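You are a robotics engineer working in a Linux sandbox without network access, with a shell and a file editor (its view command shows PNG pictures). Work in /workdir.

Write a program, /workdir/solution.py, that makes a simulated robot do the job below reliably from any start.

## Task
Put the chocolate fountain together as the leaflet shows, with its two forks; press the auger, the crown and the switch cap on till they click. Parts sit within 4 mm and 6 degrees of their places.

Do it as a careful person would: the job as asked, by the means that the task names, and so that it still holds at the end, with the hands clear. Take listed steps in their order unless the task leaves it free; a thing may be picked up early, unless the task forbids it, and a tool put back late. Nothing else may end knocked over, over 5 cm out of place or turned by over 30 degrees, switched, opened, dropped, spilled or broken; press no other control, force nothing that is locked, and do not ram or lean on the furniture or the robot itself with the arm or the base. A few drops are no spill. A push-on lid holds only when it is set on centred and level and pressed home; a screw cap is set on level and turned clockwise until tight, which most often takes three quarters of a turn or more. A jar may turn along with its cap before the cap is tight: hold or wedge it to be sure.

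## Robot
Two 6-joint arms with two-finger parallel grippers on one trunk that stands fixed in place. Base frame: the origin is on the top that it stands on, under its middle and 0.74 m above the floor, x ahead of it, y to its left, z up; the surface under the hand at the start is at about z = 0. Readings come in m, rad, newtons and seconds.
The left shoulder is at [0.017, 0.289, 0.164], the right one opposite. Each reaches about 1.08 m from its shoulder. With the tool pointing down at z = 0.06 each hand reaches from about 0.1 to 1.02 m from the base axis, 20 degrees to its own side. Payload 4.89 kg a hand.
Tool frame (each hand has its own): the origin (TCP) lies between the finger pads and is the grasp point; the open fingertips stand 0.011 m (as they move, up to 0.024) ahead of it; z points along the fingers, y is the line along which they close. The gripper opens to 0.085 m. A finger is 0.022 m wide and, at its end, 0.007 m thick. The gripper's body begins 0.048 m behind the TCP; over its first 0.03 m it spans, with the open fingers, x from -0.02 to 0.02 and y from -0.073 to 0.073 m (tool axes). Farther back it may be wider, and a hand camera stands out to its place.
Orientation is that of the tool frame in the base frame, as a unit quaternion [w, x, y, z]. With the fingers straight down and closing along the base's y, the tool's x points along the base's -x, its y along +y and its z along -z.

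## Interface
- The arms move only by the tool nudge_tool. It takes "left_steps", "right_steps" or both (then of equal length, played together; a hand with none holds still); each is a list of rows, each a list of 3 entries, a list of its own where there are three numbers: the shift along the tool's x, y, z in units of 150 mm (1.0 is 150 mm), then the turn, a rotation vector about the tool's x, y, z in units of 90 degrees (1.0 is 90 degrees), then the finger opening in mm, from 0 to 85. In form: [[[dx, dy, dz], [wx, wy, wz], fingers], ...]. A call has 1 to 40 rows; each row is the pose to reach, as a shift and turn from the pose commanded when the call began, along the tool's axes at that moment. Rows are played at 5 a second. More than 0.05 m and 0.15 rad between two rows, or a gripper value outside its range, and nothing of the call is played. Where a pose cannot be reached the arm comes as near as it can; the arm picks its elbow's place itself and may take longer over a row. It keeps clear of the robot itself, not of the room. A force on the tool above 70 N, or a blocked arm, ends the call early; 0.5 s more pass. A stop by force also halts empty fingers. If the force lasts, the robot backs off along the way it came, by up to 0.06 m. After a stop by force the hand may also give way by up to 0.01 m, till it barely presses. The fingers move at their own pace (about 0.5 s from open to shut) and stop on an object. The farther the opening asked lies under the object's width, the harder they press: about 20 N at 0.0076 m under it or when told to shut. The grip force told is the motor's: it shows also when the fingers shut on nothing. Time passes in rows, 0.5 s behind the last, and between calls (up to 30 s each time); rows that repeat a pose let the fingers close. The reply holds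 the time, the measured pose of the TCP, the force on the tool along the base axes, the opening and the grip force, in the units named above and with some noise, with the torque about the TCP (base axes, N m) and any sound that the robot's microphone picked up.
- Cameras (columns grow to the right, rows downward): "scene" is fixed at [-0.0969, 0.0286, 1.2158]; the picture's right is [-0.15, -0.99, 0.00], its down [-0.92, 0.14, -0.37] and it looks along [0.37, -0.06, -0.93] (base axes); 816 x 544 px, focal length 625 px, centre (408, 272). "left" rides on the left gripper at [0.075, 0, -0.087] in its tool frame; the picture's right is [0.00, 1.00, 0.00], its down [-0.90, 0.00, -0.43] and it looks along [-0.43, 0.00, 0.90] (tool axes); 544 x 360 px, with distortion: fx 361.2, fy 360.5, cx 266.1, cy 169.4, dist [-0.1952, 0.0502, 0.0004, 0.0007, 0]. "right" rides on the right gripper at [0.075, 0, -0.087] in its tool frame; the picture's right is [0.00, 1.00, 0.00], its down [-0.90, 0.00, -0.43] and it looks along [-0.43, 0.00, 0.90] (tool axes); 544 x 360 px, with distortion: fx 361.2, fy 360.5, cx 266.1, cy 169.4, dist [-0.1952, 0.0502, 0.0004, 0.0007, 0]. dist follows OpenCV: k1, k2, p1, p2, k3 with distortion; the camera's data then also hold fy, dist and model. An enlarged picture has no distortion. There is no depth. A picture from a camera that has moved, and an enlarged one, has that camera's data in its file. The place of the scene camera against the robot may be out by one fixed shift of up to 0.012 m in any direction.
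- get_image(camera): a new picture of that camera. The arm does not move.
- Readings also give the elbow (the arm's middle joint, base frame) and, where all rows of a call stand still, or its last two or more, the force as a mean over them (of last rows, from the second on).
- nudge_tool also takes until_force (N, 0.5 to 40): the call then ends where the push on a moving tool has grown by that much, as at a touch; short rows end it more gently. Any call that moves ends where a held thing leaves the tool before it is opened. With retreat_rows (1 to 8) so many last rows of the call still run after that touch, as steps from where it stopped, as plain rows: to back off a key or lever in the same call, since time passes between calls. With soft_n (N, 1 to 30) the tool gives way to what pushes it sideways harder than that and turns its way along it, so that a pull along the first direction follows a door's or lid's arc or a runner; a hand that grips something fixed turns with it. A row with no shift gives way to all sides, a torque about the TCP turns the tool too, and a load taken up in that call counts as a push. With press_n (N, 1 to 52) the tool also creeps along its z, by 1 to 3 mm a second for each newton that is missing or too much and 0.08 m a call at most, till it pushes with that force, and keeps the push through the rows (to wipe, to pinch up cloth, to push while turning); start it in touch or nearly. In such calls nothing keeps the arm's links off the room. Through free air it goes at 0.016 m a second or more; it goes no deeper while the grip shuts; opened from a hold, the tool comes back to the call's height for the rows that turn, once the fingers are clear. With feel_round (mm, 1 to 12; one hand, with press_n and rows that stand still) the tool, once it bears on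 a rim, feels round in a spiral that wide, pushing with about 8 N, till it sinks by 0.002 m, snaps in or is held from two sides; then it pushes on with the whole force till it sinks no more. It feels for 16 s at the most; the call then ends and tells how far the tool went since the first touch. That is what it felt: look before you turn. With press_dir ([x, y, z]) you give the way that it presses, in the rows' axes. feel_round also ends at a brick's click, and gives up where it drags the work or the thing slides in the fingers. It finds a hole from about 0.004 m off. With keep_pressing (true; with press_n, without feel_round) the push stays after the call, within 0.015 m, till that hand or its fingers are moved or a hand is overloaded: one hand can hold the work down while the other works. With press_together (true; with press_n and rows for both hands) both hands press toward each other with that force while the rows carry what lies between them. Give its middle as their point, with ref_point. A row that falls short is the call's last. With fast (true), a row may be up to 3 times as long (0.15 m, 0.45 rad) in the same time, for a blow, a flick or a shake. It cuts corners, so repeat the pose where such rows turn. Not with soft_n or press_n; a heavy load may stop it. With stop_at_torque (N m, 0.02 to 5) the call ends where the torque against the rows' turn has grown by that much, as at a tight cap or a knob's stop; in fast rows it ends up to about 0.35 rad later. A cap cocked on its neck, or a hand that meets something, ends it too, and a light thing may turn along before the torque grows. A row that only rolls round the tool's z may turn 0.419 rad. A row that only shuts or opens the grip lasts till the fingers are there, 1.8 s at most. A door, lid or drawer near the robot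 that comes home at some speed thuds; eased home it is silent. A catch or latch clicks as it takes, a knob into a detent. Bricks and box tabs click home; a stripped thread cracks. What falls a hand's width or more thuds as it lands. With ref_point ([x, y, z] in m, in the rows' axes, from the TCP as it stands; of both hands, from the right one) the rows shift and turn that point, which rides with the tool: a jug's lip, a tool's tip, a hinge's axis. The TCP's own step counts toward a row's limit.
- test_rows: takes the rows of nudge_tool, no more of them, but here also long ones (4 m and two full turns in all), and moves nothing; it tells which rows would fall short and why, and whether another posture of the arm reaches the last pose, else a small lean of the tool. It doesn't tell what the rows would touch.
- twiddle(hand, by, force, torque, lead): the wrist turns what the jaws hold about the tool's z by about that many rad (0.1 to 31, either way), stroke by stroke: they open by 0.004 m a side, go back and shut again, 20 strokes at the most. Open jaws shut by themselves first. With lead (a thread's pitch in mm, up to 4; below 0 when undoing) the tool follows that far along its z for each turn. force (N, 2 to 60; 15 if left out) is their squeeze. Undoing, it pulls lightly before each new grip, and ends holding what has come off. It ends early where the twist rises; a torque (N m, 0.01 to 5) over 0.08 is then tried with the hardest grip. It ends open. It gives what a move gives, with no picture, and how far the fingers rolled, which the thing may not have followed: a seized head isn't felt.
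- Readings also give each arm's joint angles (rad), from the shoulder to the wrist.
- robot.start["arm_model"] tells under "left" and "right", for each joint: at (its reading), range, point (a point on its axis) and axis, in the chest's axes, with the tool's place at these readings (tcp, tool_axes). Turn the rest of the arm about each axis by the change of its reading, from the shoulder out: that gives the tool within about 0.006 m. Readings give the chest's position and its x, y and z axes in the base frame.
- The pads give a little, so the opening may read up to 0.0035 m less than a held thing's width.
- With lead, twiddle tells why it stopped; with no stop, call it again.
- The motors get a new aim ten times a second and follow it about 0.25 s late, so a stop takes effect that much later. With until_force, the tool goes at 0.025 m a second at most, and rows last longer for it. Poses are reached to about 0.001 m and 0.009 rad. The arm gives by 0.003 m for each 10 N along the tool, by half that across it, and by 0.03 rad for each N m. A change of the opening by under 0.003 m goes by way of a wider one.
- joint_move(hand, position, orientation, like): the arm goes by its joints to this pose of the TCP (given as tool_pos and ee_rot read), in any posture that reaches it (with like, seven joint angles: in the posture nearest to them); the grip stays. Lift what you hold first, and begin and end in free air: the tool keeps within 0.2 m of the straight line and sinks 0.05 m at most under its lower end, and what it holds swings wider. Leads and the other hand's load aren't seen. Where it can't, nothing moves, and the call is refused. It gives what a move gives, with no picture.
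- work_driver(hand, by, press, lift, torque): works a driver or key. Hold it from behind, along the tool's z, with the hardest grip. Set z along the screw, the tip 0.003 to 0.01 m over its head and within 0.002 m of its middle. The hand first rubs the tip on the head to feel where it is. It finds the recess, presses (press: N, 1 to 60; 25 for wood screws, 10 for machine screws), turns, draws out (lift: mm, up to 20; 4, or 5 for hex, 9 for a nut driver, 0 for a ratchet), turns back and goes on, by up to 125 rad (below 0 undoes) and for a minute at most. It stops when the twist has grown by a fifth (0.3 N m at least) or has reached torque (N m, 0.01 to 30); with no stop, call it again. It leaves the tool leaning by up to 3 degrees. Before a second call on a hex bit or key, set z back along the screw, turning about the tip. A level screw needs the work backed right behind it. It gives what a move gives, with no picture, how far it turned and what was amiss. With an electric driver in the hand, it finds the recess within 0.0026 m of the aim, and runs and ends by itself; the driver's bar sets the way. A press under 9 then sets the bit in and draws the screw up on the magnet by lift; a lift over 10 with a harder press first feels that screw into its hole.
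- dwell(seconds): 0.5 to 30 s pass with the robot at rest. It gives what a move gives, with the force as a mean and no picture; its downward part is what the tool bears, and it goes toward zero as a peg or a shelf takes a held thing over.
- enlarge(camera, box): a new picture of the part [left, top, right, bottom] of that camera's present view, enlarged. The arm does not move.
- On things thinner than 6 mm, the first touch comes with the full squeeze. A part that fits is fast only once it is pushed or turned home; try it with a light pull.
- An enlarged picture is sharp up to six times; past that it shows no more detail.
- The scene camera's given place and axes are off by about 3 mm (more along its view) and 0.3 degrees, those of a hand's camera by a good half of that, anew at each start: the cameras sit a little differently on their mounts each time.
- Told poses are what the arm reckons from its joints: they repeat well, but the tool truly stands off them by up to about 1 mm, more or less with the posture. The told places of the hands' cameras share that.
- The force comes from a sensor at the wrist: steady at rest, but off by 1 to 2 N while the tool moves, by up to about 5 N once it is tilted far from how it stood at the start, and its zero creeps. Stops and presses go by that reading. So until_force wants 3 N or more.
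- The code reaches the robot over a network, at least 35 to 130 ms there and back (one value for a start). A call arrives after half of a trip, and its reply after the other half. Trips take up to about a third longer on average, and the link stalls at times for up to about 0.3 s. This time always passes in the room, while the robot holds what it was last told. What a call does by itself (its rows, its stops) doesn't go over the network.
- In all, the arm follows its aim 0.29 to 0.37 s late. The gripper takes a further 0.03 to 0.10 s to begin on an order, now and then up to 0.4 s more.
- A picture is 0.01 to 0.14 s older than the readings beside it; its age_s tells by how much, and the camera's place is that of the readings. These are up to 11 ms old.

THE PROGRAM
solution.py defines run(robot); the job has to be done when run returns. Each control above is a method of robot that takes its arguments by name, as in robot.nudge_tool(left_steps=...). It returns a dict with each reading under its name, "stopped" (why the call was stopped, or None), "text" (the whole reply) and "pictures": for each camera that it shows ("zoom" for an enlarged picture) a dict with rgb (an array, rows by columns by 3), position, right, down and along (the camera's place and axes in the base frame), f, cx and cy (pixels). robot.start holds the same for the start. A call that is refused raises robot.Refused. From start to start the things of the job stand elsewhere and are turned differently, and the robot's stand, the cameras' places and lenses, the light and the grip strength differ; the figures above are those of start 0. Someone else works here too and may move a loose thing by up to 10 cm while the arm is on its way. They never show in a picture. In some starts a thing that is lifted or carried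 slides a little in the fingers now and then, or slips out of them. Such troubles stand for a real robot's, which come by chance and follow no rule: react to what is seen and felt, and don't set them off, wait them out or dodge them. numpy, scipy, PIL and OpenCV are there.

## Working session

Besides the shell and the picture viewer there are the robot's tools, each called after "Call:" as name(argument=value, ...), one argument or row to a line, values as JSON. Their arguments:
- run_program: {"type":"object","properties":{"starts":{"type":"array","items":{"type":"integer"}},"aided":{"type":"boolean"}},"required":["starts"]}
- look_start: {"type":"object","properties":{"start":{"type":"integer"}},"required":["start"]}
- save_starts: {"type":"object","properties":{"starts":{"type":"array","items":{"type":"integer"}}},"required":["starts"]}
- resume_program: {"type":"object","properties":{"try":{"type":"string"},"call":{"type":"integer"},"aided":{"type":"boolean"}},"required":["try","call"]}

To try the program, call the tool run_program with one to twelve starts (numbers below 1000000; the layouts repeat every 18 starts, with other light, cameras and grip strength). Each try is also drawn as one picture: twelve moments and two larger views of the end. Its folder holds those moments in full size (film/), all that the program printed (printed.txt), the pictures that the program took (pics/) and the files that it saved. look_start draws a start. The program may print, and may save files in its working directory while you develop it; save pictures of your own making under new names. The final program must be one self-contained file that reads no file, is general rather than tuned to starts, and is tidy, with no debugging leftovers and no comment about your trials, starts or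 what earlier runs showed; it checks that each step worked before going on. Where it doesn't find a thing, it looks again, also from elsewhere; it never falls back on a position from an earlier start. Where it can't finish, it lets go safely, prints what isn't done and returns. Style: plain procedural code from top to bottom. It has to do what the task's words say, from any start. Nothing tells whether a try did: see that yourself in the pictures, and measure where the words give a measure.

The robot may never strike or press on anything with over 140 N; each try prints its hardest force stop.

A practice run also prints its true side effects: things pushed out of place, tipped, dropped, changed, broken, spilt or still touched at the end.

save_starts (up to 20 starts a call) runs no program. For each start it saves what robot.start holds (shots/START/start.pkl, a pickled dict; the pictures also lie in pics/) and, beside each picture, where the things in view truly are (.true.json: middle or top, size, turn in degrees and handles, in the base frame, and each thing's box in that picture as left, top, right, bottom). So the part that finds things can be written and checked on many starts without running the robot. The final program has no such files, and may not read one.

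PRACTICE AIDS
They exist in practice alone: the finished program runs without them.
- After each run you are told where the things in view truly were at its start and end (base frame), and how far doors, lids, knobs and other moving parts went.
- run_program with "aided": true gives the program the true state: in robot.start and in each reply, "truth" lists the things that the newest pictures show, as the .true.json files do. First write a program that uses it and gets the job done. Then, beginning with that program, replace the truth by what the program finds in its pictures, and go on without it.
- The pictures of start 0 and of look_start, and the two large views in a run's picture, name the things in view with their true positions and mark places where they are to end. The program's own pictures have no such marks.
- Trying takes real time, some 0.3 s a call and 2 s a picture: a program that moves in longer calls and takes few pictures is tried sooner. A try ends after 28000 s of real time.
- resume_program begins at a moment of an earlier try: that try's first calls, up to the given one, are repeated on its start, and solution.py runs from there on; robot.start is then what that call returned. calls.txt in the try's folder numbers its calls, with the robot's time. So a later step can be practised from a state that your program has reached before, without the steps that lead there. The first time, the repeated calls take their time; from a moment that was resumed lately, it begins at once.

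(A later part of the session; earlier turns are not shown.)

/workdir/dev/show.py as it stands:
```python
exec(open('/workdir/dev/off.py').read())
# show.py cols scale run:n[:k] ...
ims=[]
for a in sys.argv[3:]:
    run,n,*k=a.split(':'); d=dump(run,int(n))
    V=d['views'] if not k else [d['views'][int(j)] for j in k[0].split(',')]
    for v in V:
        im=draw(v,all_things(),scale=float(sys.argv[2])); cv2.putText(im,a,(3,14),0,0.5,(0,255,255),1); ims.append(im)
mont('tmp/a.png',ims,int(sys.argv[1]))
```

Call:
run_program(
  starts=[92,93,94,95,96,97,105,102,99,103,104,107],
)

```text
start 92: the program ran to its end; ended at 626 s after 340 calls; force stops 0; side effects: none; picture: runs/017_start92/film.png
truly, at the start (base frame, m): fountain basin middle [0.262, 0.273, 0.032], turned 175.0 degrees; fountain tower middle [0.477, 0.382, 0.08], turned -124.0 degrees; large tier middle [0.231, -0.243, 0.031], turned 171.0 degrees; middle tier middle [0.473, 0.226, 0.031], turned 172.0 degrees; small tier middle [0.443, -0.12, 0.031], turned -90.0 degrees; dipping fork middle [0.379, -0.23, 0.075], turned -90.0 degrees; dipping fork middle [0.429, -0.29, 0.075], turned -90.0 degrees; auger middle [0.468, -0.205, 0.078], turned -90.0 degrees; fountain crown middle [0.179, -0.088, 0.02], turned -108.0 degrees; switch cap middle [0.51, -0.117, 0.024], turned 107.0 degrees; fountain leaflet middle [0.646, 0.028, 0.133], turned -90.0 degrees; fountain base middle [0.333, 0.04, 0.056], turned -90.0 degrees; walnut board middle [0.353, 0.04, 0.033], turned -90.0 degrees
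truly, at the end (base frame, m): fountain basin middle [0.332, 0.039, 0.09], turned 175.0 degrees; fountain tower middle [0.333, 0.039, 0.142], turned -174.0 degrees; large tier middle [0.333, 0.039, 0.123], turned 91.0 degrees; middle tier middle [0.333, 0.039, 0.153], turned 171.0 degrees; small tier middle [0.333, 0.039, 0.181], turned -90.0 degrees; dipping fork middle [0.309, -0.067, 0.089], turned -91.0 degrees; dipping fork middle [0.357, -0.067, 0.089], turned -91.0 degrees; auger middle [0.333, 0.04, 0.148], turned -90.0 degrees; fountain crown middle [0.333, 0.039, 0.211], turned -110.0 degrees; switch cap middle [0.333, 0.146, 0.04], turned 136.0 degrees
The fountain is put together.

start 93: the program ran to its end; ended at 592 s after 337 calls; force stops 0; side effects: none; picture: runs/017_start93/film.png
truly, at the start (base frame, m): fountain basin middle [0.342, 0.388, 0.032], turned -93.0 degrees; fountain tower middle [0.479, 0.378, 0.08], turned 17.0 degrees; large tier middle [0.259, -0.252, 0.031], turned 98.0 degrees; middle tier middle [0.451, 0.21, 0.031], turned -90.0 degrees; small tier middle [0.514, -0.332, 0.025], turned 174.0 degrees; dipping fork middle [0.379, -0.23, 0.075], turned -90.0 degrees; dipping fork middle [0.429, -0.29, 0.075], turned -90.0 degrees; auger middle [0.468, -0.205, 0.078], turned -90.0 degrees; fountain crown middle [0.483, -0.059, 0.027], turned 165.0 degrees; switch cap middle [0.236, 0.235, 0.024], turned 144.0 degrees; fountain leaflet middle [0.639, 0.12, 0.133], turned -93.0 degrees; fountain base middle [0.333, 0.04, 0.056], turned -90.0 degrees; walnut board middle [0.353, 0.04, 0.033], turned -90.0 degrees
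truly, at the end (base frame, m): fountain basin middle [0.333, 0.04, 0.09], turned -93.0 degrees; fountain tower middle [0.333, 0.039, 0.142], turned -32.0 degrees; large tier middle [0.333, 0.039, 0.123], turned 18.0 degrees; middle tier middle [0.333, 0.039, 0.153], turned -88.0 degrees; small tier middle [0.333, 0.039, 0.181], turned -151.0 degrees; dipping fork middle [0.309, -0.068, 0.089], turned -90.0 degrees; dipping fork middle [0.356, -0.068, 0.089], turned -90.0 degrees; auger middle [0.333, 0.04, 0.148], turned -90.0 degrees; fountain crown middle [0.333, 0.039, 0.211], turned 165.0 degrees; switch cap middle [0.333, 0.146, 0.04], turned 140.0 degrees
The fountain is put together.

start 94: the program ran to its end; ended at 652 s after 370 calls; force stops 0; side effects: none; picture: runs/017_start94/film.png
truly, at the start (base frame, m): fountain basin middle [0.246, 0.367, 0.032], turned 164.0 degrees; fountain tower middle [0.443, 0.581, 0.02], turned 175.0 degrees; large tier middle [0.273, -0.207, 0.031], turned 46.0 degrees; middle tier middle [0.451, 0.26, 0.031], turned -90.0 degrees; small tier middle [0.556, -0.187, 0.016], turned 100.0 degrees; dipping fork middle [0.379, -0.18, 0.075], turned -90.0 degrees; dipping fork middle [0.429, -0.24, 0.075], turned -90.0 degrees; auger middle [0.468, -0.155, 0.078], turned -90.0 degrees; fountain crown middle [0.482, 0.086, 0.027], turned 63.0 degrees; switch cap middle [0.203, 0.067, 0.024], turned 83.0 degrees; fountain leaflet middle [0.637, 0.088, 0.133], turned -89.0 degrees; fountain base middle [0.333, 0.09, 0.056], turned -90.0 degrees; walnut board middle [0.353, 0.09, 0.033], turned -90.0 degrees
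truly, at the end (base frame, m): fountain basin middle [0.333, 0.09, 0.09], turned -146.0 degrees; fountain tower middle [0.333, 0.089, 0.142], turned 27.0 degrees; large tier middle [0.333, 0.089, 0.123], turned 46.0 degrees; middle tier middle [0.333, 0.089, 0.153], turned -90.0 degrees; small tier middle [0.334, 0.089, 0.181], turned 99.0 degrees; dipping fork middle [0.308, -0.018, 0.089], turned -91.0 degrees; dipping fork middle [0.358, -0.018, 0.089], turned -90.0 degrees; auger middle [0.333, 0.09, 0.148], turned -90.0 degrees; fountain crown middle [0.333, 0.089, 0.211], turned 63.0 degrees; switch cap middle [0.333, 0.196, 0.04], turned 83.0 degrees; fountain base middle [0.333, 0.09, 0.056], turned -90.0 degrees
The fountain is put together.

start 95: the program ran to its end; ended at 1444 s after 697 calls; force stops 0; side effects: none; picture: runs/017_start95/film.png
truly, at the start (base frame, m): fountain basin middle [0.25, 0.357, 0.032], turned -120.0 degrees; fountain tower middle [-0.002, 0.176, 0.02], turned -91.0 degrees; large tier middle [0.123, 0.051, 0.027], turned -102.0 degrees; middle tier middle [0.502, 0.327, 0.024], turned -87.0 degrees; small tier middle [0.268, -0.298, 0.031], turned -90.0 degrees; dipping fork middle [0.329, -0.23, 0.075], turned -90.0 degrees; dipping fork middle [0.379, -0.29, 0.075], turned -90.0 degrees; auger middle [0.418, -0.205, 0.078], turned -90.0 degrees; fountain crown middle [0.443, -0.009, 0.027], turned 142.0 degrees; switch cap middle [0.414, 0.144, 0.024], turned 113.0 degrees; fountain leaflet middle [0.597, 0.023, 0.133], turned -91.0 degrees; fountain base middle [0.283, 0.04, 0.056], turned -90.0 degrees; walnut board middle [0.303, 0.04, 0.033], turned -90.0 degrees
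truly, at the end (base frame, m): fountain basin middle [0.283, 0.04, 0.09], turned -119.0 degrees; fountain tower middle [0.58, -0.166, 0.023], turned -2.0 degrees; large tier middle [0.123, 0.051, 0.027], turned -102.0 degrees; middle tier middle [0.502, 0.327, 0.024], turned -87.0 degrees; small tier middle [0.268, -0.298, 0.031], turned -90.0 degrees; dipping fork middle [0.329, -0.23, 0.075], turned -90.0 degrees; dipping fork middle [0.379, -0.29, 0.075], turned -90.0 degrees; auger middle [0.283, 0.04, 0.148], turned -90.0 degrees; fountain crown middle [0.443, -0.009, 0.027], turned 142.0 degrees; switch cap middle [0.283, 0.146, 0.04], turned 113.0 degrees
Not put on: tower, large tier, middle tier, small tier, crown, green fork, yellow fork

start 96: the program ran to its end; ended at 779 s after 442 calls; force stops 0; side effects: none; picture: runs/017_start96/film.png
truly, at the start (base frame, m): fountain basin middle [0.213, 0.242, 0.032], turned -43.0 degrees; fountain tower middle [0.641, 0.209, 0.02], turned 82.0 degrees; large tier middle [0.22, -0.349, 0.031], turned -29.0 degrees; middle tier middle [0.162, -0.027, 0.025], turned 25.0 degrees; small tier middle [0.488, -0.115, 0.031], turned 178.0 degrees; dipping fork middle [0.379, -0.33, 0.075], turned -90.0 degrees; dipping fork middle [0.429, -0.39, 0.075], turned -90.0 degrees; auger middle [0.468, -0.305, 0.078], turned -90.0 degrees; fountain crown middle [0.55, -0.331, 0.012], turned 100.0 degrees; switch cap middle [0.221, -0.168, 0.024], turned 23.0 degrees; fountain base middle [0.333, -0.06, 0.056], turned -90.0 degrees; walnut board middle [0.353, -0.06, 0.033], turned -90.0 degrees; fountain leaflet middle [0.645, -0.07, 0.133], turned -90.0 degrees
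truly, at the end (base frame, m): fountain basin middle [0.333, -0.061, 0.09], turned -46.0 degrees; fountain tower middle [0.333, -0.06, 0.142], turned 103.0 degrees; large tier middle [0.334, -0.06, 0.123], turned -80.0 degrees; middle tier middle [0.333, -0.06, 0.153], turned 25.0 degrees; small tier middle [0.333, -0.06, 0.181], turned 178.0 degrees; dipping fork middle [0.31, -0.167, 0.089], turned -90.0 degrees; dipping fork middle [0.358, -0.169, 0.089], turned -88.0 degrees; auger middle [0.333, -0.06, 0.148], turned -50.0 degrees; fountain crown middle [0.333, -0.06, 0.211], turned 103.0 degrees; switch cap middle [0.333, 0.046, 0.04], turned 23.0 degrees
The fountain is put together.

start 97: the program ran to its end; ended at 620 s after 336 calls; force stops 0; side effects: none; picture: runs/017_start97/film.png
truly, at the start (base frame, m): fountain basin middle [0.232, 0.316, 0.032], turned 10.0 degrees; fountain tower middle [0.423, 0.34, 0.08], turned -109.0 degrees; large tier middle [0.262, -0.277, 0.031], turned -15.0 degrees; middle tier middle [0.451, 0.21, 0.031], turned -90.0 degrees; small tier middle [0.477, -0.044, 0.031], turned -149.0 degrees; dipping fork middle [0.379, -0.23, 0.075], turned -90.0 degrees; dipping fork middle [0.429, -0.29, 0.075], turned -90.0 degrees; auger middle [0.468, -0.205, 0.078], turned -90.0 degrees; fountain crown middle [0.21, 0.044, 0.027], turned -94.0 degrees; switch cap middle [0.212, -0.019, 0.024], turned -159.0 degrees; fountain leaflet middle [0.64, 0.04, 0.133], turned -90.0 degrees; fountain base middle [0.333, 0.04, 0.056], turned -90.0 degrees; walnut board middle [0.353, 0.04, 0.033], turned -90.0 degrees
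truly, at the end (base frame, m): fountain basin middle [0.333, 0.04, 0.09], turned 13.0 degrees; fountain tower middle [0.333, 0.04, 0.142], turned -109.0 degrees; large tier middle [0.333, 0.04, 0.123], turned -111.0 degrees; middle tier middle [0.333, 0.04, 0.153], turned -90.0 degrees; small tier middle [0.333, 0.04, 0.181], turned -149.0 degrees; dipping fork middle [0.308, -0.068, 0.089], turned -94.0 degrees; dipping fork middle [0.359, -0.068, 0.089], turned -91.0 degrees; auger middle [0.333, 0.04, 0.148], turned -90.0 degrees; fountain crown middle [0.333, 0.04, 0.211], turned -86.0 degrees; switch cap middle [0.333, 0.146, 0.04], turned -159.0 degrees
The fountain is put together.

start 105: the program ran to its end; ended at 699 s after 377 calls; force stops 0; side effects: none; picture: runs/017_start105/film.png
truly, at the start (base frame, m): fountain basin middle [0.243, 0.323, 0.032], turned -157.0 degrees; fountain tower middle [0.494, 0.336, 0.08], turned -52.0 degrees; large tier middle [0.271, -0.251, 0.031], turned 26.0 degrees; middle tier middle [0.451, 0.21, 0.031], turned -90.0 degrees; small tier middle [0.483, -0.125, 0.031], turned 171.0 degrees; dipping fork middle [0.379, -0.23, 0.075], turned -90.0 degrees; dipping fork middle [0.429, -0.29, 0.075], turned -90.0 degrees; auger middle [0.468, -0.205, 0.078], turned -90.0 degrees; fountain crown middle [0.474, 0.103, 0.027], turned 96.0 degrees; switch cap middle [0.135, 0.053, 0.013], turned -134.0 degrees; fountain leaflet middle [0.645, 0.027, 0.133], turned -89.0 degrees; fountain base middle [0.333, 0.04, 0.056], turned -90.0 degrees; walnut board middle [0.353, 0.04, 0.033], turned -90.0 degrees
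truly, at the end (base frame, m): fountain basin middle [0.332, 0.04, 0.09], turned -158.0 degrees; fountain tower middle [0.333, 0.04, 0.142], turned -102.0 degrees; large tier middle [0.333, 0.04, 0.123], turned -54.0 degrees; middle tier middle [0.333, 0.04, 0.153], turned -90.0 degrees; small tier middle [0.332, 0.039, 0.181], turned 172.0 degrees; dipping fork middle [0.309, -0.067, 0.089], turned -91.0 degrees; dipping fork middle [0.356, -0.068, 0.089], turned -90.0 degrees; auger middle [0.333, 0.04, 0.148], turned -90.0 degrees; fountain crown middle [0.333, 0.04, 0.211], turned 96.0 degrees; switch cap middle [0.333, 0.146, 0.04], turned -153.0 degrees
The fountain is put together.

start 102: the program ran to its end; ended at 838 s after 460 calls; force stops 0; side effects: none; picture: runs/017_start102/film.png
truly, at the start (base frame, m): fountain basin middle [0.205, 0.225, 0.032], turned 95.0 degrees; fountain tower middle [0.374, 0.27, 0.08], turned -68.0 degrees; large tier middle [0.217, -0.311, 0.031], turned 150.0 degrees; middle tier middle [0.474, 0.081, 0.031], turned 10.0 degrees; small tier middle [0.514, -0.431, 0.025], turned -131.0 degrees; dipping fork middle [0.379, -0.33, 0.075], turned -90.0 degrees; dipping fork middle [0.429, -0.39, 0.075], turned -90.0 degrees; auger middle [0.468, -0.305, 0.078], turned -90.0 degrees; fountain crown middle [0.485, -0.085, 0.027], turned 5.0 degrees; switch cap middle [0.533, 0.194, 0.013], turned 90.0 degrees; fountain leaflet middle [0.64, -0.06, 0.133], turned -90.0 degrees; fountain base middle [0.333, -0.06, 0.056], turned -90.0 degrees; walnut board middle [0.353, -0.06, 0.033], turned -90.0 degrees
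truly, at the end (base frame, m): fountain basin middle [0.333, -0.06, 0.09], turned 96.0 degrees; fountain tower middle [0.333, -0.06, 0.142], turned -69.0 degrees; large tier middle [0.333, -0.06, 0.123], turned 153.0 degrees; middle tier middle [0.333, -0.06, 0.153], turned 9.0 degrees; small tier middle [0.333, -0.06, 0.181], turned -83.0 degrees; dipping fork middle [0.308, -0.168, 0.089], turned -90.0 degrees; dipping fork middle [0.357, -0.169, 0.089], turned -90.0 degrees; auger middle [0.333, -0.06, 0.148], turned -60.0 degrees; fountain crown middle [0.333, -0.06, 0.211], turned 5.0 degrees; switch cap middle [0.333, 0.046, 0.04], turned 22.0 degrees
The fountain is put together.

start 99: the program ran to its end; ended at 717 s after 387 calls; force stops 0; side effects: none; picture: runs/017_start99/film.png
truly, at the start (base frame, m): fountain basin middle [0.212, 0.272, 0.032], turned 179.0 degrees; fountain tower middle [0.419, 0.366, 0.08], turned -18.0 degrees; large tier middle [0.331, -0.35, 0.027], turned 81.0 degrees; middle tier middle [0.482, 0.237, 0.031], turned -91.0 degrees; small tier middle [0.471, -0.056, 0.031], turned -30.0 degrees; dipping fork middle [0.379, -0.23, 0.075], turned -90.0 degrees; dipping fork middle [0.429, -0.29, 0.075], turned -90.0 degrees; auger middle [0.468, -0.205, 0.078], turned -90.0 degrees; fountain crown middle [0.168, -0.015, 0.021], turned 84.0 degrees; switch cap middle [0.354, -0.133, 0.024], turned 97.0 degrees; fountain leaflet middle [0.649, 0.059, 0.133], turned -90.0 degrees; fountain base middle [0.333, 0.04, 0.056], turned -90.0 degrees; walnut board middle [0.353, 0.04, 0.033], turned -90.0 degrees
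truly, at the end (base frame, m): fountain basin middle [0.332, 0.04, 0.09], turned 179.0 degrees; fountain tower middle [0.332, 0.041, 0.142], turned -18.0 degrees; large tier middle [0.333, 0.041, 0.123], turned 82.0 degrees; middle tier middle [0.333, 0.04, 0.153], turned -90.0 degrees; small tier middle [0.333, 0.041, 0.181], turned -30.0 degrees; dipping fork middle [0.308, -0.068, 0.089], turned -90.0 degrees; dipping fork middle [0.356, -0.068, 0.089], turned -90.0 degrees; fountain crown middle [0.332, 0.041, 0.211], turned -96.0 degrees; switch cap middle [0.333, 0.146, 0.04], turned 97.0 degrees
The fountain is put together.

start 103: the program ran to its end; ended at 895 s after 527 calls; force stops 0; side effects: none; picture: runs/017_start103/film.png
truly, at the start (base frame, m): fountain basin middle [0.222, 0.206, 0.032], turned -130.0 degrees; fountain tower middle [0.501, 0.224, 0.08], turned -113.0 degrees; large tier middle [0.267, -0.356, 0.031], turned -42.0 degrees; middle tier middle [0.476, 0.036, 0.031], turned -100.0 degrees; small tier middle [0.443, -0.22, 0.031], turned -90.0 degrees; dipping fork middle [0.379, -0.33, 0.075], turned -90.0 degrees; dipping fork middle [0.43, -0.39, 0.075], turned -90.0 degrees; auger middle [0.468, -0.305, 0.078], turned -90.0 degrees; fountain crown middle [0.465, -0.098, 0.027], turned 12.0 degrees; switch cap middle [0.42, -0.339, 0.024], turned 75.0 degrees; fountain base middle [0.333, -0.06, 0.056], turned -90.0 degrees; walnut board middle [0.353, -0.06, 0.033], turned -90.0 degrees; fountain leaflet middle [0.642, -0.044, 0.133], turned -89.0 degrees
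truly, at the end (base frame, m): fountain basin middle [0.333, -0.06, 0.09], turned -131.0 degrees; fountain tower middle [0.333, -0.059, 0.142], turned -113.0 degrees; large tier middle [0.333, -0.059, 0.123], turned -42.0 degrees; middle tier middle [0.333, -0.059, 0.153], turned -100.0 degrees; small tier middle [0.334, -0.059, 0.181], turned -86.0 degrees; dipping fork middle [0.31, -0.167, 0.089], turned -90.0 degrees; dipping fork middle [0.357, -0.168, 0.089], turned -90.0 degrees; auger middle [0.333, -0.06, 0.148], turned -40.0 degrees; fountain crown middle [0.333, -0.059, 0.211], turned 11.0 degrees; switch cap middle [0.333, 0.046, 0.04], turned 171.0 degrees
The fountain is put together.

start 104: the program ran to its end; ended at 608 s after 340 calls; force stops 0; side effects: none; picture: runs/017_start104/film.png
truly, at the start (base frame, m): fountain basin middle [0.181, 0.243, 0.032], turned -69.0 degrees; fountain tower middle [0.395, 0.33, 0.08], turned -103.0 degrees; large tier middle [0.125, -0.188, 0.028], turned -4.0 degrees; middle tier middle [0.401, 0.16, 0.031], turned -90.0 degrees; small tier middle [0.393, -0.17, 0.031], turned -90.0 degrees; dipping fork middle [0.329, -0.28, 0.075], turned -90.0 degrees; dipping fork middle [0.379, -0.34, 0.075], turned -90.0 degrees; auger middle [0.418, -0.255, 0.078], turned -90.0 degrees; fountain crown middle [0.13, -0.054, 0.02], turned -118.0 degrees; switch cap middle [0.442, 0.255, 0.024], turned 84.0 degrees; fountain leaflet middle [0.589, -0.032, 0.133], turned -94.0 degrees; fountain base middle [0.283, -0.01, 0.056], turned -90.0 degrees; walnut board middle [0.303, -0.01, 0.033], turned -90.0 degrees
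truly, at the end (base frame, m): fountain basin middle [0.283, -0.01, 0.09], turned -69.0 degrees; fountain tower middle [0.283, -0.01, 0.142], turned -98.0 degrees; large tier middle [0.282, -0.01, 0.123], turned -4.0 degrees; middle tier middle [0.283, -0.009, 0.153], turned -94.0 degrees; small tier middle [0.282, -0.01, 0.181], turned -90.0 degrees; dipping fork middle [0.26, -0.118, 0.089], turned -90.0 degrees; dipping fork middle [0.308, -0.117, 0.089], turned -90.0 degrees; auger middle [0.283, -0.01, 0.148], turned -90.0 degrees; fountain crown middle [0.283, -0.01, 0.211], turned -123.0 degrees; switch cap middle [0.283, 0.096, 0.04], turned 84.0 degrees
The fountain is put together.

start 107: the program ran to its end; ended at 607 s after 333 calls; force stops 0; side effects: none; picture: runs/017_start107/film.png
truly, at the start (base frame, m): fountain basin middle [0.243, 0.276, 0.032], turned 18.0 degrees; fountain tower middle [0.537, 0.264, 0.065], turned 75.0 degrees; large tier middle [0.162, -0.276, 0.026], turned -118.0 degrees; middle tier middle [0.451, 0.153, 0.031], turned 110.0 degrees; small tier middle [0.443, -0.22, 0.031], turned -90.0 degrees; dipping fork middle [0.379, -0.33, 0.075], turned -90.0 degrees; dipping fork middle [0.43, -0.39, 0.075], turned -90.0 degrees; auger middle [0.468, -0.305, 0.078], turned -90.0 degrees; fountain crown middle [0.369, -0.403, 0.027], turned -78.0 degrees; switch cap middle [0.176, -0.029, 0.009], turned 105.0 degrees; fountain leaflet middle [0.638, -0.135, 0.133], turned -93.0 degrees; fountain base middle [0.333, -0.06, 0.056], turned -90.0 degrees; walnut board middle [0.353, -0.06, 0.033], turned -90.0 degrees
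truly, at the end (base frame, m): fountain basin middle [0.332, -0.06, 0.09], turned 18.0 degrees; fountain tower middle [0.333, -0.06, 0.142], turned 75.0 degrees; large tier middle [0.333, -0.06, 0.123], turned -119.0 degrees; middle tier middle [0.333, -0.06, 0.153], turned 110.0 degrees; small tier middle [0.333, -0.06, 0.181], turned -90.0 degrees; dipping fork middle [0.309, -0.167, 0.089], turned -90.0 degrees; dipping fork middle [0.357, -0.169, 0.089], turned -91.0 degrees; auger middle [0.333, -0.06, 0.148], turned -50.0 degrees; fountain crown middle [0.333, -0.06, 0.211], turned -79.0 degrees; switch cap middle [0.333, 0.046, 0.04], turned -115.0 degrees
The fountain is put together.
```

```bash
cd /workdir && sed -n '/put_on.*auger/,$p' runs/017_start95/log.txt | grep -v "test_rows" | cut -c1-230 | head -130
```

```text
 170  283 put_on  ===== auger True (4s)
 182  310  examine #30 left tower True mid [ -1.7 176.9  20.3] t95.0: r0.20 q0.19 t84, r0.36 q0.60 t95, r0.17 q0.23 t93, r0.16 q0.22 t98, r0.09 q0.15 t97, r0.16 q0.22 t98, r0.43 q0.60 t95, r0.43 q0.60 t95, r0.20 q0.19 t94, r0.20 q
 182  310  next_plan #31 tower: tower right -0.8 tilt 100 goal [ 605.7 -319.3   26. ] t95.0 (37s)
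 184  345   travel  FAILED right None 
 184  345   travel  FAILED right None 
 184  345  take #32 tower False open 66.3/34.5 F0 tower q0.25 d[-0.1  0.5 -0.8] | tower q0.22 d[-0.  -0.2 -0.6] | tower q0.18 d[-0.  -0.4  0.7] (5s)
 193  372   travel  FAILED right None 
 193  372   travel  FAILED right None 
 193  372   travel  FAILED right None 
 199  387   travel  FAILED right None 
 199  387   travel  FAILED right None 
 207  405  examine #33 right tower True mid [ -1.5 176.8  20.3] t95.0: r0.45 q0.63 t95, r0.45 q0.63 t95, r0.26 q0.19 t88, r0.21 q0.24 t88, r0.08 q0.12 t94, r0.24 q0.29 t88, r0.42 q0.63 t95, r0.42 q0.63 t95, r0.21 q0.23 t86, r0.10 
 207  405  next_plan #34 tower: tower right -0.9 tilt 100 goal [ 586.7 -273.5   26. ] t95.0 (39s)
 209  440   travel  FAILED right None 
 209  440   travel  FAILED right None 
 209  440  take #35 tower False open 85.1/39.5 F0 tower q0.15 d[-0.1  0.6 -1. ] | tower q0.13 d[-0.7  0.1 -0.6] | tower q0.26 d[-0.1  0.4  2. ] (5s)
 239  476  survey #36  
 239  476  find_parts  large tier [123, 52, 26] t12 0.59; middle tier [502, 327, 23] t11 0.58; small tier [268, -297, 31] t0 0.71; green fork [331, -229, 75] t0 0.52; yellow fork [381, -289, 75] t0 0.61; crown [443, -8, 26] t0 0.6
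 248  501   travel  FAILED right None 
 248  501   travel  FAILED right None 
 248  501   travel  FAILED right None 
 253  513   travel  FAILED right None 
 255  518   travel  FAILED right None 
 255  518   travel  FAILED right None 
 268  551  examine #37 right tower True mid [ -1.8 176.9  20.3] t95.0: r0.43 q0.62 t95, r0.43 q0.62 t95, r0.26 q0.29 t88, r0.43 q0.62 t95, r0.17 q0.20 t101, r0.16 q0.23 t95, r0.44 q0.62 t95, r0.44 q0.62 t95, r0.23 q0.22 t88, r0.24
 268  551  next_plan #38 tower: tower right -0.9 tilt -90 goal [258. 276.  41.] t95.0 (45s)
 270  586   travel  FAILED right None (3s)
 270  586   travel  FAILED right None 
 270  586  take #39 tower False open 85.1/39.5 F0 tower q0.29 d[-0.4 -1.   1.6] | tower q0.27 d[-0.4 -1.   1.2] | tower q0.18 d[-0.3  0.5  1.1] (6s)
 279  612   travel  FAILED right None (4s)
 279  612   travel  FAILED right None 
 279  612   travel  FAILED right None 
 279  612   travel  FAILED right None 
 288  643   travel  FAILED right None 
 288  643   travel  FAILED right None 
 294  657  examine #40 right tower True mid [ -1.7 177.1  20.3] t95.0: r0.45 q0.63 t95, r0.45 q0.63 t95, r0.16 q0.19 t89, r0.23 q0.25 t85, r0.16 q0.17 t91, r0.27 q0.25 t87, r0.45 q0.63 t95, r0.45 q0.62 t95, r0.45 q0.62 t95, r0.25 
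 294  657  next_plan #41 tower: tower right -0.9 tilt -100 goal [ 540.9 -254.5   26. ] t95.0 (45s)
 296  693   travel  FAILED right None 
 296  693   travel  FAILED right None 
 296  693  take #42 tower False open 85.1/34.5 F0 tower q0.26 d[-0.  -0.7  0.5] | tower q0.15 d[-0.3  0.3 -1.2] | tower q0.30 d[ 0.1  0.6 -1. ] (5s)
 305  718   travel  FAILED right None 
 305  718   travel  FAILED right None 
 305  718   travel  FAILED right None 
 305  718   travel  FAILED right None 
 314  746   travel  FAILED right None 
 314  746   travel  FAILED right None 
 320  759  examine #43 right tower True mid [ -1.7 177.   20.3] t95.0: r0.44 q0.62 t95, r0.44 q0.62 t95, r0.44 q0.62 t95, r0.24 q0.26 t87, r0.11 q0.13 t94, r0.24 q0.25 t87, r0.43 q0.62 t95, r0.43 q0.62 t95, r0.43 q0.62 t95, r0.24 
 320  759  next_plan #44 tower: tower right -1.4 tilt 110 goal [ 605.7 -319.3   26. ] t95.0 (37s)
 322  795   travel  FAILED right None 
 322  795   travel  FAILED right None 
 322  795  take #45 tower False open 85.1/29.5 F0 tower q0.27 d[-0.4 -0.7  1.1] | tower q0.17 d[-0.3  0.6 -0.6] | tower q0.24 d[-0.2 -1.   1.2] (5s)
 352  830  survey #46  
 352  830  find_parts  large tier [123, 53, 25] t11 0.59; middle tier [502, 328, 25] t13 0.58; small tier [268, -297, 31] t0 0.71; green fork [331, -229, 75] t0 0.53; yellow fork [381, -289, 75] t0 0.61; crown [443, -8, 26] t0 0.6
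 361  854   travel  FAILED right None (3s)
 361  854   travel  FAILED right None 
 361  854   travel  FAILED right None 
 366  867   travel  FAILED right None 
 368  872   travel  FAILED right None 
 368  872   travel  FAILED right None 
 381  906  examine #47 right tower True mid [ -1.9 177.   20.3] t95.0: r0.43 q0.62 t95, r0.43 q0.62 t95, r0.43 q0.62 t95, r0.28 q0.24 t88, r0.17 q0.21 t93, r0.26 q0.21 t89, r0.44 q0.62 t95, r0.44 q0.62 t95, r0.23 q0.24 t88, r0.26 
 381  906  next_plan #48 tower: tower right -1.4 tilt -120 goal [ 540.9 -384.    26. ] t95.0 (46s)
 390  957   check_grip #49 True grip [ 51.3  -0.4 -15.4] ty-120.4 tx-0.0 tower q0.44 d[-0.8  0.3 -0.1] | tower q0.48 d[ 0.1 -0.1 -0. ] 
 391  959  take #50 tower True open 39.1/39.5 F36 tower q0.60 d[ 0.8 -0.4  0. ] | tower q0.44 d[-0.8  0.3 -0.1] | tower q0.48 d[ 0.1 -0.1 -0. ] 
 395  969   check_grip #51 True grip [ 51.2   1.1 -14.8] ty-120.3 tx-0.0 tower q0.44 d[-1.4  0.3 -0.4] | tower q0.36 d[-0.5  0.2 -0.7] | tower q0.28 d[-0.4  0.  -0.2] 
 399  976   bear_down  4N left 7.5 at [ 0.4 -0.7] F [1.6 0.  1.4] stop ['heard: snap'] 
 403  985  set_down  True [ 540.9 -384.    26. ] t95.0 
 415 1004  examine #52 right tower True mid [ 542.  -320.1   20.3] t95.0: r0.43 q0.67 t95, r0.43 q0.67 t95, r0.43 q0.67 t95, r0.17 q0.17 t95, r0.13 q0.19 t93, r0.16 q0.18 t97, r0.47 q0.70 t95, r0.47 q0.70 t95, r0.47 q0.70 t95, r0.
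 415 1004  next_plan #53 tower: tower right 0.0 tilt -60 goal None 
 422 1021   check_grip #54 True grip [49.1  0.3 44.9] ty-59.8 tx-0.0 tower q0.63 d[-0.3 -0.3 -0.3] | tower q0.62 d[ 0. -0. -0.] 
 423 1023  take #55 tower True open 27.2/39.5 F0 tower q0.66 d[-0.1 -0.1  0. ] | tower q0.63 d[-0.3 -0.3 -0.3] | tower q0.62 d[ 0. -0. -0.] 
 423 1023  carry #56 FAILED 
 425 1029  empty_hand  EMPTY right 
 438 1048  find_base_again #57 [283.3  40.8  15. ] t0.0 base q0.52 d[ 0.2 -0.   0. ] (4s)
 449 1068  look_round #58 tower ['0.32 [ 546.6 -294.3   20.1] t93.6', '0.27 [ 553.2 -294.1   20.8] t94.7', '0.18 [ 552.5 -296.3   24. ] t94.5', '0.17 [ 553.5 -283.4   21.3] t100.8'] 
 461 1088  examine #59 right tower True mid [ 547.  -294.6   20.3] t95.0: r0.48 q0.68 t95, r0.48 q0.68 t95, r0.25 q0.39 t85, r0.18 q0.26 t95, r0.14 q0.16 t95, r0.21 q0.26 t88, r0.51 q0.72 t95, r0.51 q0.72 t95, r0.51 q0.72 t95, r0.
 461 1088  next_plan #60 tower: tower right -0.2 tilt -70 goal None 
 468 1101   check_grip #61 True grip [54.8  0.4 36.6] ty-69.9 tx-0.0 tower q0.67 d[-0.4 -0.1 -0.1] | tower q0.48 d[-0.5 -0.3  2.8] 
 469 1103  take #62 tower True open 40.1/39.5 F37 tower q0.67 d[ 0.  -0.4  0. ] | tower q0.67 d[-0.4 -0.1 -0.1] | tower q0.48 d[-0.5 -0.3  2.8] 
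 471 1103    > {} [ 528.8 -203.6  286. ] F [-3.  -1.6 -0.9] o27.9 heard: thud / stopped in row 16 (right hand): the held thing left the tool; the commanded pose is now the measured one
 471 1107   travel  FAILED right stopped in row 16 (right hand): the held thing left the tool; the commanded pose is now the measured one 
 471 1107  carry #63 FAILED 
 473 1110  empty_hand  EMPTY right 
 486 1127  find_base_again #64 [283.   40.9  15. ] t0.0 base q0.47 d[-0.5  0.5  0. ] (4s)
 516 1160  survey #65  
 516 1160  find_parts  large tier [123, 53, 27] t11 0.60; middle tier [502, 327, 24] t11 0.57; small tier [268, -297, 31] t0 0.67; green fork [331, -229, 75] t0 0.47; yellow fork [380, -289, 75] t0 0.55; crown [443, -8, 26] t0 0.6
 525 1178  look_round #66 tower ['0.11 [ 534.7 -201.6   18.9] t95.4', '0.10 [ 602.3 -205.6   22.7] t94.8', '0.09 [ 629.7 -204.4   17.2] t94.3', '0.08 [ 409.1 -201.2   36.7] t95.6'] 
 533 1196  examine #67 left tower False mid [ 534.7 -201.6   20.3] t95.0: r0.14 q0.22 t92, r0.16 q0.23 t98, r0.13 q0.14 t97, r0.11 q0.15 t179, r0.09 q0.14 t179, r0.08 q0.17 t95 
 541 1211  examine #68 right tower False mid [ 602.3 -205.6   20.3] t95.0: r0.06 q0.14 t97, r0.14 q0.14 t4, r0.16 q0.19 t172, r0.11 q0.18 t97, r0.07 q0.14 t97, r0.10 q0.15 t177 
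 547 1221  examine #69 right tower False mid [ 629.7 -204.4   20.3] t95.0: r0.11 q0.20 t92, r0.11 q0.18 t100, r0.13 q0.22 t88, r0.07 q0.13 t2, r0.07 q0.13 t177, r0.09 q0.17 t88 
 577 1252  survey #70  
 577 1252  find_parts  large tier [123, 52, 25] t11 0.59; middle tier [502, 328, 23] t10 0.58; small tier [268, -297, 31] t0 0.71; green fork [330, -229, 75] t0 0.52; yellow fork [381, -289, 75] t0 0.61; tower [658, -625, 20] t95 
 583 1271  examine #71 right tower False mid [ 658.5 -624.5   20.3] t95.0: r0.09 q0.11 t93, r0.17 q0.14 t88 
 589 1280  examine #72 right tower False mid [ 626.6 -590.7   20.3] t95.0: r0.16 q0.17 t96, r0.13 q0.11 t94, r0.17 q0.13 t89, r0.14 q0.08 t97, r0.14 q0.13 t93, r0.17 q0.13 t100 
 595 1289  examine #73 right tower False mid [   3.7 -306.7   20.3] t95.0: r-0.01 q0.04 t95, r0.04 q0.09 t178, r0.05 q0.12 t174, r0.03 q0.07 t0, r0.02 q0.09 t2, r0.11 q0.10 t172 
 625 1320  survey #74  
 625 1320  find_parts  large tier [123, 52, 26] t11 0.59; middle tier [502, 327, 24] t11 0.58; small tier [268, -297, 31] t0 0.68; green fork [331, -229, 75] t0 0.45; yellow fork [381, -289, 75] t0 0.55; tower [602, -593, 21] t91 
 631 1340  examine #75 right tower False mid [ 601.9 -592.7   20.7] t91.4: r0.15 q0.11 t89, r0.05 q0.08 t179, r0.02 q0.05 t1, r0.05 q0.09 t5, r-0.00 q0.05 t1, r0.08 q0.08 t89 
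 637 1351  examine #76 right tower False mid [ 628.3 -570.1   65. ] t180.0: r0.07 q0.12 t177, r0.20 q0.15 t96, r0.18 q0.14 t95, r0.19 q0.17 t98, r0.08 q0.11 t177, r0.19 q0.17 t98 
 645 1366  examine #77 right tower False mid [124.9 202.2  20.3] t95.0: r0.04 q0.09 t97, r0.02 q0.08 t97, r0.02 q0.07 t95, r0.02 q0.08 t97, r0.01 q0.09 t96, r0.02 q0.08 t97 
 677 1402  survey #78  
 677 1402  find_parts  large tier [123, 52, 26] t11 0.59; middle tier [502, 327, 24] t11 0.57; small tier [269, -298, 31] t0 0.73; green fork [331, -230, 75] t0 0.53; yellow fork [381, -290, 75] t0 0.62; tower [623, -587, 23] t98 
 683 1419  examine #79 right tower False mid [ 622.7 -586.7   22.9] t98.3: r0.07 q0.10 t103, r0.10 q0.10 t178, r0.09 q0.12 t1, r0.05 q0.08 t94, r0.07 q0.10 t177 
 689 1427  examine #80 right tower False mid [ 601.2 -587.4   20.3] t95.0: r0.13 q0.10 t90, r0.18 q0.10 t101, r0.13 q0.12 t98, r0.16 q0.12 t96, r0.13 q0.09 t93, r0.16 q0.12 t100 
 695 1439  examine #81 right tower False mid [ -36.1 -326.1   20.3] t95.0: r0.00 q0.05 t95, r0.06 q0.11 t179, r0.04 q0.10 t179, r0.02 q0.07 t179, r0.03 q0.09 t2, r0.06 q0.10 t177 
 695 1439 put_on  ===== tower False (462s)
 697 1444 cpu 524 s
```

```bash
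cd /workdir && export OMP_NUM_THREADS=1 OPENBLAS_NUM_THREADS=1; python3 dev/show.py 3 0.9 017_start95:54 017_start95:61 017_start95:66:0,1,2 017_start95:58:0; sed -n '/next_plan #53/,/find_base_again #64/p' runs/017_start95/log.txt | cut -c1-140 | grep -v examine; sed -n 421,425p runs/017_start95/calls.txt | cut -c1-250
```

```text
 415 1004  next_plan #53 tower: tower right 0.0 tilt -60 goal None 
 422 1021   check_grip #54 True grip [49.1  0.3 44.9] ty-59.8 tx-0.0 tower q0.63 d[-0.3 -0.3 -0.3] | tower q0.62 d[ 0. -0. -0.] 
 423 1023  take #55 tower True open 27.2/39.5 F0 tower q0.66 d[-0.1 -0.1  0. ] | tower q0.63 d[-0.3 -0.3 -0.3] | tower q0.62 d[ 0. -0. -0.] 
 423 1023  carry #56 FAILED 
 425 1029  empty_hand  EMPTY right 
 438 1048  find_base_again #57 [283.3  40.8  15. ] t0.0 base q0.52 d[ 0.2 -0.   0. ] (4s)
 449 1068  look_round #58 tower ['0.32 [ 546.6 -294.3   20.1] t93.6', '0.27 [ 553.2 -294.1   20.8] t94.7', '0.18 [ 552.5 -296.3   24. ] t94.
 461 1088  next_plan #60 tower: tower right -0.2 tilt -70 goal None 
 468 1101   check_grip #61 True grip [54.8  0.4 36.6] ty-69.9 tx-0.0 tower q0.67 d[-0.4 -0.1 -0.1] | tower q0.48 d[-0.5 -0.3  2.8] 
 469 1103  take #62 tower True open 40.1/39.5 F37 tower q0.67 d[ 0.  -0.4  0. ] | tower q0.67 d[-0.4 -0.1 -0.1] | tower q0.48 d[-0.5 -0.3  2
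 471 1103    > {} [ 528.8 -203.6  286. ] F [-3.  -1.6 -0.9] o27.9 heard: thud / stopped in row 16 (right hand): the held thing left the tool
 471 1107   travel  FAILED right stopped in row 16 (right hand): the held thing left the tool; the commanded pose is now the measured one 
 471 1107  carry #63 FAILED 
 473 1110  empty_hand  EMPTY right 
 486 1127  find_base_again #64 [283.   40.9  15. ] t0.0 base q0.47 d[-0.5  0.5  0. ] (4s)
421 1021.4 s nudge_tool
422 1021.5 s enlarge
423 1023.3 s nudge_tool
424 1024.8 s nudge_tool
425 1028.9 s nudge_tool
```

View /workdir/tmp/a.png

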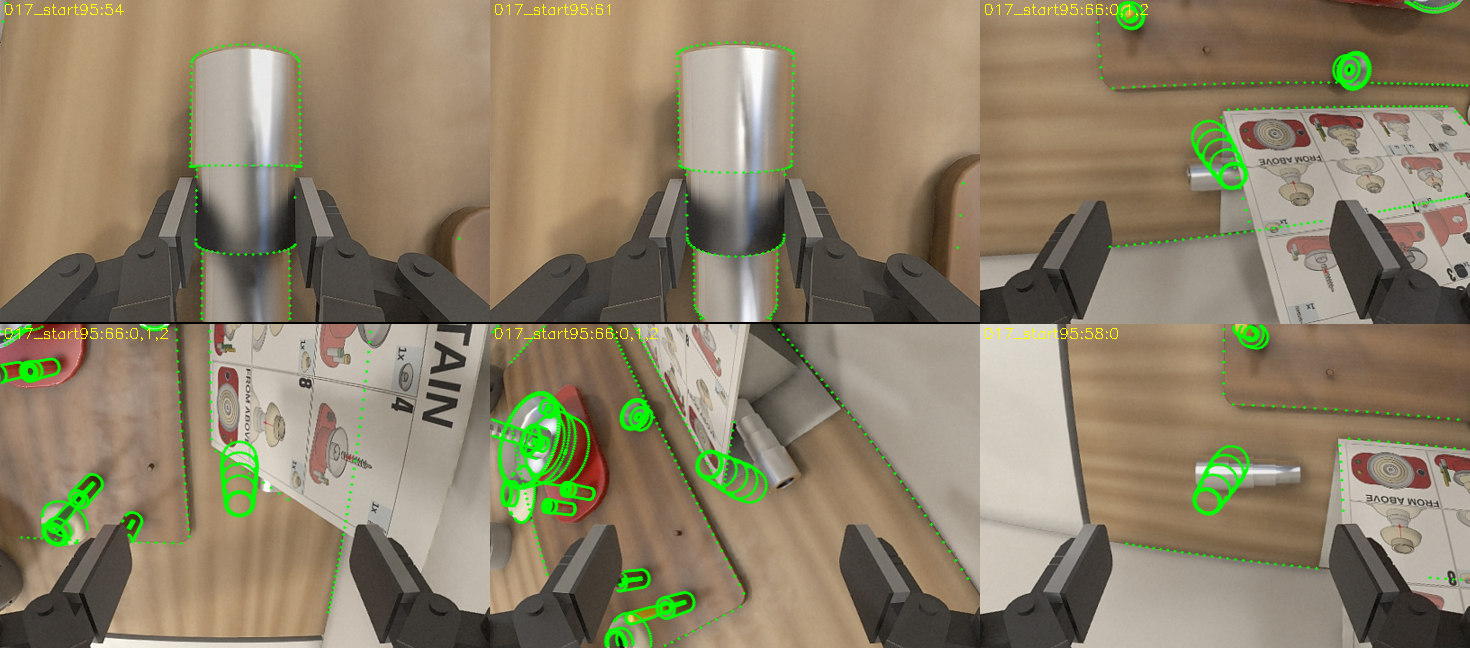

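```bash
cd /workdir && python3 dev/sum.py 017 | awk '/^--- /{skip=($2=="017_start95")} {if(!skip || ($1+0<171)) print}' | cut -c1-175 | grep -v "stopped in row 3[0-9]\|  bear_down  4N" | head -90
```

```text
--- 017_start102
  79  169  examine #4 left cap True mid [532.4 193.9  13. ] t90.0: r0.46 q0.66 t93, r0.46 q0.66 t93, r0.42 q0.72 t87, r0.36 q0.48 t46, r0.27 q0.24 t36, r0.46 q0.66 t93, r0.43 
  79  169  next_plan #5 cap: cap right -1.6 tilt 90 goal [499.  245.7  28. ] t90.0 (15s)
 100  231  set_down  True [499.  245.7  28. ] t90.0 
 114  250  examine #9 right cap True mid [492.2 242.6  28. ] t90.0: r0.42 q0.48 t78, r0.49 q0.62 t93, r0.40 q0.48 t77, r0.44 q0.56 t40, r0.39 q0.34 t73, r0.51 q0.78 t85, r0.51
 114  250  next_plan #10 cap: cap right -1.2 tilt 60 goal None 
 131  279  insert  True off [ 0.4 -0.3  0.1]  pokes 1
 150  310  carry #20 FAILED 
 152  314  empty_hand  EMPTY left 
 163  328  find_base_again #21 [331.9 -60.1  15. ] t0.0 base q0.49 d[0.2 0.2 0. ] (3s)
 172  342  look_round #22 basin ['0.75 [203.8 224.7  32.7] t0.0', '0.68 [204.4 225.1  37.3] t2.1', '0.53 [206.5 223.8  57.9] t168.8', '0.53 [206.4 223.9  58. ] t171.4'] 
 310  591  seen_seated #57 middle tier True middle tier q0.30 d[0.1 0.1 0.5] 
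 326  615    > {} [ 531.4 -444.2  209.6] F [ 0.2  0.3 -1. ] o26.4 stopped in row 7 (right hand): the held thing left the tool; the commanded pose is now the measured one
 326  617   travel  FAILED right stopped in row 7 (right hand): the held thing left the tool; the commanded pose is now the measured one 
 326  617  carry #62 FAILED 
 328  620  empty_hand  EMPTY right 
 341  638  find_base_again #63 [331.9 -60.1  15. ] t0.0 base q0.44 d[0.5 0.7 0. ] (4s)
 352  658  look_round #64 small tier ['0.61 [ 522.6 -451.3   24.5] t11.9', '0.49 [ 524.2 -453.2   17.7] t0.0', '0.28 [ 523.6 -451.8   17. ] t148.6', '0.27 [ 524.9 -448.3   16.
 460  838 cpu 128 s
--- 017_start103
  71  136  next_plan #5 cap: auger right -0.3 tilt 0 goal [ 113.9 -157.8    0. ] t0.0 (10s)
  77  153  next_plan #7 cap: auger right -0.3 tilt 0 goal [ 113.9 -157.8    0. ] t0.0 (8s)
  94  188  set_down  True [ 113.9 -157.8    0. ] t0.0 
 112  225  take #13 cap False open 38.4/26.0 F0 cap q0.58 d[-0.5 -0.3 -0.1] | cap q0.54 d[ 0.1 -0.3 -0.5] | cap q0.80 d[0.2 0.1 0. ] 
 142  257  survey #14  
 148  277  examine #15 right cap False mid [ 420.1 -339.6   23.5] t0.0: r0.01 q0.10 t4, r0.04 q0.24 t117, r0.03 q0.23 t113, r0.03 q0.21 t114, r0.03 q0.23 t122, r0.05 q0.23 t11
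 157  290  look_round #16 cap ['0.52 [ 365.3 -388.8   22.9] t0.0', '0.40 [ 365.9 -388.6   23.4] t54.5', '0.40 [ 367.3 -389.3   24.5] t71.0', '0.38 [ 365.6 -388.6   22.4] t180.
 185  340   bear_down  20N left -1.2 at [-0.1  0. ] F [1.  0.4 1.5] stop ['heard: snap'] 
 185  340  insert  True off [-0.2 -0.  -1.2]  pokes 1
 202  366  carry #28 FAILED 
 204  369  empty_hand  EMPTY left 
 213  380  find_base_again #29 [333.1 -60.6  15. ] t0.0 base q0.69 d[ 0.2 -0.   0. ] (3s)
 222  397  look_round #30 basin ['0.76 [222.2 205.1  31.9] t0.0', '0.65 [224.3 206.3  32.3] t0.0', '0.57 [223.3 206.   54.8] t179.4', '0.43 [236.1 205.2  33.3] t180.0'] 
 365  645   check_grip #68 True grip [-17.2  -0.6  40.3] ty29.9 tx0.2 small tier q0.70 d[ 0.1 -0.6  0.1] | small tier q0.80 d[-0.  -0.1  0.4] 
 435  762  seen_seated #86 green fork False green fork q0.25 d[-0.  -0.7  0.1] 
 460  804  seen_seated #93 green fork False green fork q0.27 d[0.8 0.3 0. ] 
 490  835  survey #94  
 527  895 cpu 128 s
--- 017_start104
 173  317   bear_down  6N left 3.6 at [ 0.3 -0.3] F [-0.2 -0.6  1.1] stop [] 
 271  488  examine #53 left crown True mid [129.6 -54.8  19.6] t34.6: r0.60 q0.84 t35, r0.60 q0.84 t35, r0.32 q0.35 t156, r0.34 q0.31 t162, r0.34 q0.32 t163, r0.60 q0.83 t35, 
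 271  488  next_plan #54 crown: crown left -1.0 tilt 60 goal None 
 340  608 cpu 88 s
--- 017_start105
  78  137  examine #4 right cap True mid [135.3  53.5  13. ] t90.0: r0.45 q0.77 t84, r0.46 q0.60 t90, r0.45 q0.76 t84, r0.33 q0.38 t19, r0.22 q0.30 t81, r0.46 q0.59 t90, r0.46
  78  137  next_plan #5 cap: cap left -2.1 tilt -40 goal [391.5 387.2  28. ] t90.0 (18s)
  99  196  set_down  True [391.5 387.2  28. ] t90.0 
 117  225  examine #9 right cap True mid [392.1 379.6  28. ] t90.0: r0.59 q0.84 t85, r0.59 q0.84 t85, r0.51 q0.66 t97, r0.48 q0.58 t44, r0.55 q0.54 t58, r0.51 q0.66 t97, r0.58
 117  225  next_plan #10 cap: cap right -1.5 tilt 60 goal None (28s)
 134  281  insert  True off [ 0.1 -0.6 -2.1]  pokes 1
 338  630   check_grip #67 True grip [ -0.6  -1.1 119.2] ty1.1 tx0.8 green fork q0.63 d[-0.5 -0.2 -0. ] | green fork q0.74 d[-0.3  0.1 -0.1] 
 377  699 cpu 127 s
--- 017_start107
 333  607 cpu 72 s
--- 017_start92
 251  465  seen_seated #52 small tier True small tier q0.35 d[0.2 0.  0.1] 
 265  493  examine #53 right crown True mid [179.9 -88.4  19.9] t32.4: r0.60 q0.71 t32, r0.60 q0.71 t32, r0.36 q0.27 t154, r0.36 q0.26 t154, r0.36 q0.27 t154, r0.59 q0.73 t32,
 276  515  seat_seen #58 seat [333.6  40.  199.5] t0.0 off [0. 0. 0.] tower q0.00 d[0. 0. 0.] | tower q0.00 d[0. 0. 0.] 
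 340  626 cpu 85 s
--- 017_start93
 256  458  seen_seated #54 small tier True small tier q0.30 d[ 0.6 -0.6  0. ] 
 337  592 cpu 81 s
--- 017_start94
 156  260  examine #25 left tower True mid [443.5 581.8  20.3] t95.0: r0.46 q0.66 t95, r0.46 q0.66 t95, r0.19 q0.23 t96, r0.18 q0.22 t95, r0.46 q0.66 t95, r0.19 q0.23 t96, r0.
 156  260  next_plan #26 tower: tower left -0.6 tilt -100 goal [265.2 325.6  41. ] t95.0 (8s)
 175  300  set_down  True [265.2 325.6  41. ] t95.0 
 187  318  examine #30 left tower True mid [312.  370.6  35.3] t95.0: r0.51 q0.64 t95, r0.51 q0.64 t95, r0.51 q0.64 t95, r0.19 q0.23 t100, r0.19 q0.21 t92, r0.19 q0.22 t96, r0
 205  367  insert  True off [-0.3 -0.6 -0.3]  pokes 1
 370  652 cpu 92 s
--- 017_start95
 101  179  take #13 basin False open 65.2/52.8 F0 basin q0.35 d[-0.4 -1.  -0.5] | basin q0.28 d[-0.4 -0.6 -0.6] | basin q0.08 d[0.1 0.3 0. ] 
 107  187  examine #14 right basin False mid [250.3 357.7  32. ] t0.0: r0.08 q0.12 t8, r0.30 q0.25 t162, r0.19 q0.21 t146, r0.18 q0.17 t149, r0.19 q0.17 t165, r0.32 q0.24 t169
 116  201  look_round #15 basin ['0.80 [248.3 304.7  32.2] t0.0', '0.45 [248.7 297.5  55.3] t163.1', '0.44 [248.  297.2  54.3] t162.5', '0.44 [246.8 305.5  58.1] t169.9'] 
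--- 017_start96
 111  199    > {} [273.5 161.6 161. ] F [-0.9 -0.4 -1.1] o41.3 stopped in row 9 (left hand): the held thing left the tool; the commanded pose is now the measured one
 111  201   travel  FAILED left stopped in row 9 (left hand): the held thing left the tool; the commanded pose is now the measured one 
 111  201  carry #15 FAILED 
 113  204  empty_hand  EMPTY left 
 122  214  find_base_again #16 [332.2 -60.4  15. ] t0.0 base q0.64 d[0.1 0.2 0. ] (4s)
 137  243  look_round #17 basin ['0.74 [212.  235.7  31.8] t0.0', '0.59 [213.4 234.9  36.9] t1.8', '0.47 [211.5 240.9  57.6] t167.7', '0.47 [212.9 241.2  56.5] t168.1'] (3s)
 201  349    test_rows left hand would fall short: row 18, 19, 20, 21, 22 (row 18: the arm would meet the robot's body; short by 0.014 m and 0.035 rad; no clear posture reache
 202  349    test_rows left hand would fall short: row 19, 20, 21, 22, 23, 24 (row 19: the arm would meet the robot's body; short by 0.01 m and 0.035 rad; no clear posture rea
 203  349    test_rows left hand would fall short: row 20, 21, 22, 23 (row 20: the arm would meet the robot's body; short by 0.003 m and 0.017 rad; no clear posture reaches th
 203  349   travel  FAILED left None 
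 209  360  examine #32 left tower True mid [640.7 209.   20.3] t95.0: r0.56 q0.64 t95, r0.56 q0.64 t95, r0.56 q0.64 t95, r0.16 q0.20 t97, r0.18 q0.23 t86, r0.21 q0.21 t97, r0.
 209  360  next_plan #33 tower: tower left 0.2 tilt -100 goal [346.  218.7  41. ] t95.0 (6s)
 228  402  set_down  True [346.  218.7  41. ] t95.0 
 240  417  examine #37 left tower True mid [411.2 221.2  35.3] t95.0: r0.49 q0.68 t95, r0.49 q0.68 t95, r0.49 q0.68 t95, r0.18 q0.22 t90, r0.19 q0.21 t98, r0.18 q0.26 t94, r0.
 251  442  seat_seen #42 seat [332.2 -60.4  77. ] t0.0 off [0. 0. 0.] basin q0.00 d[0. 0. 0.] | basin q0.00 d[0. 0. 0.] 
 257  455    > {'until_force': 6} [322.3 -49.6 164.5] F [-1.4  0.5 -1.8] o39.2 stopped in row 23 (left hand): the force on the tool changed by as much as was asked; the comman
```

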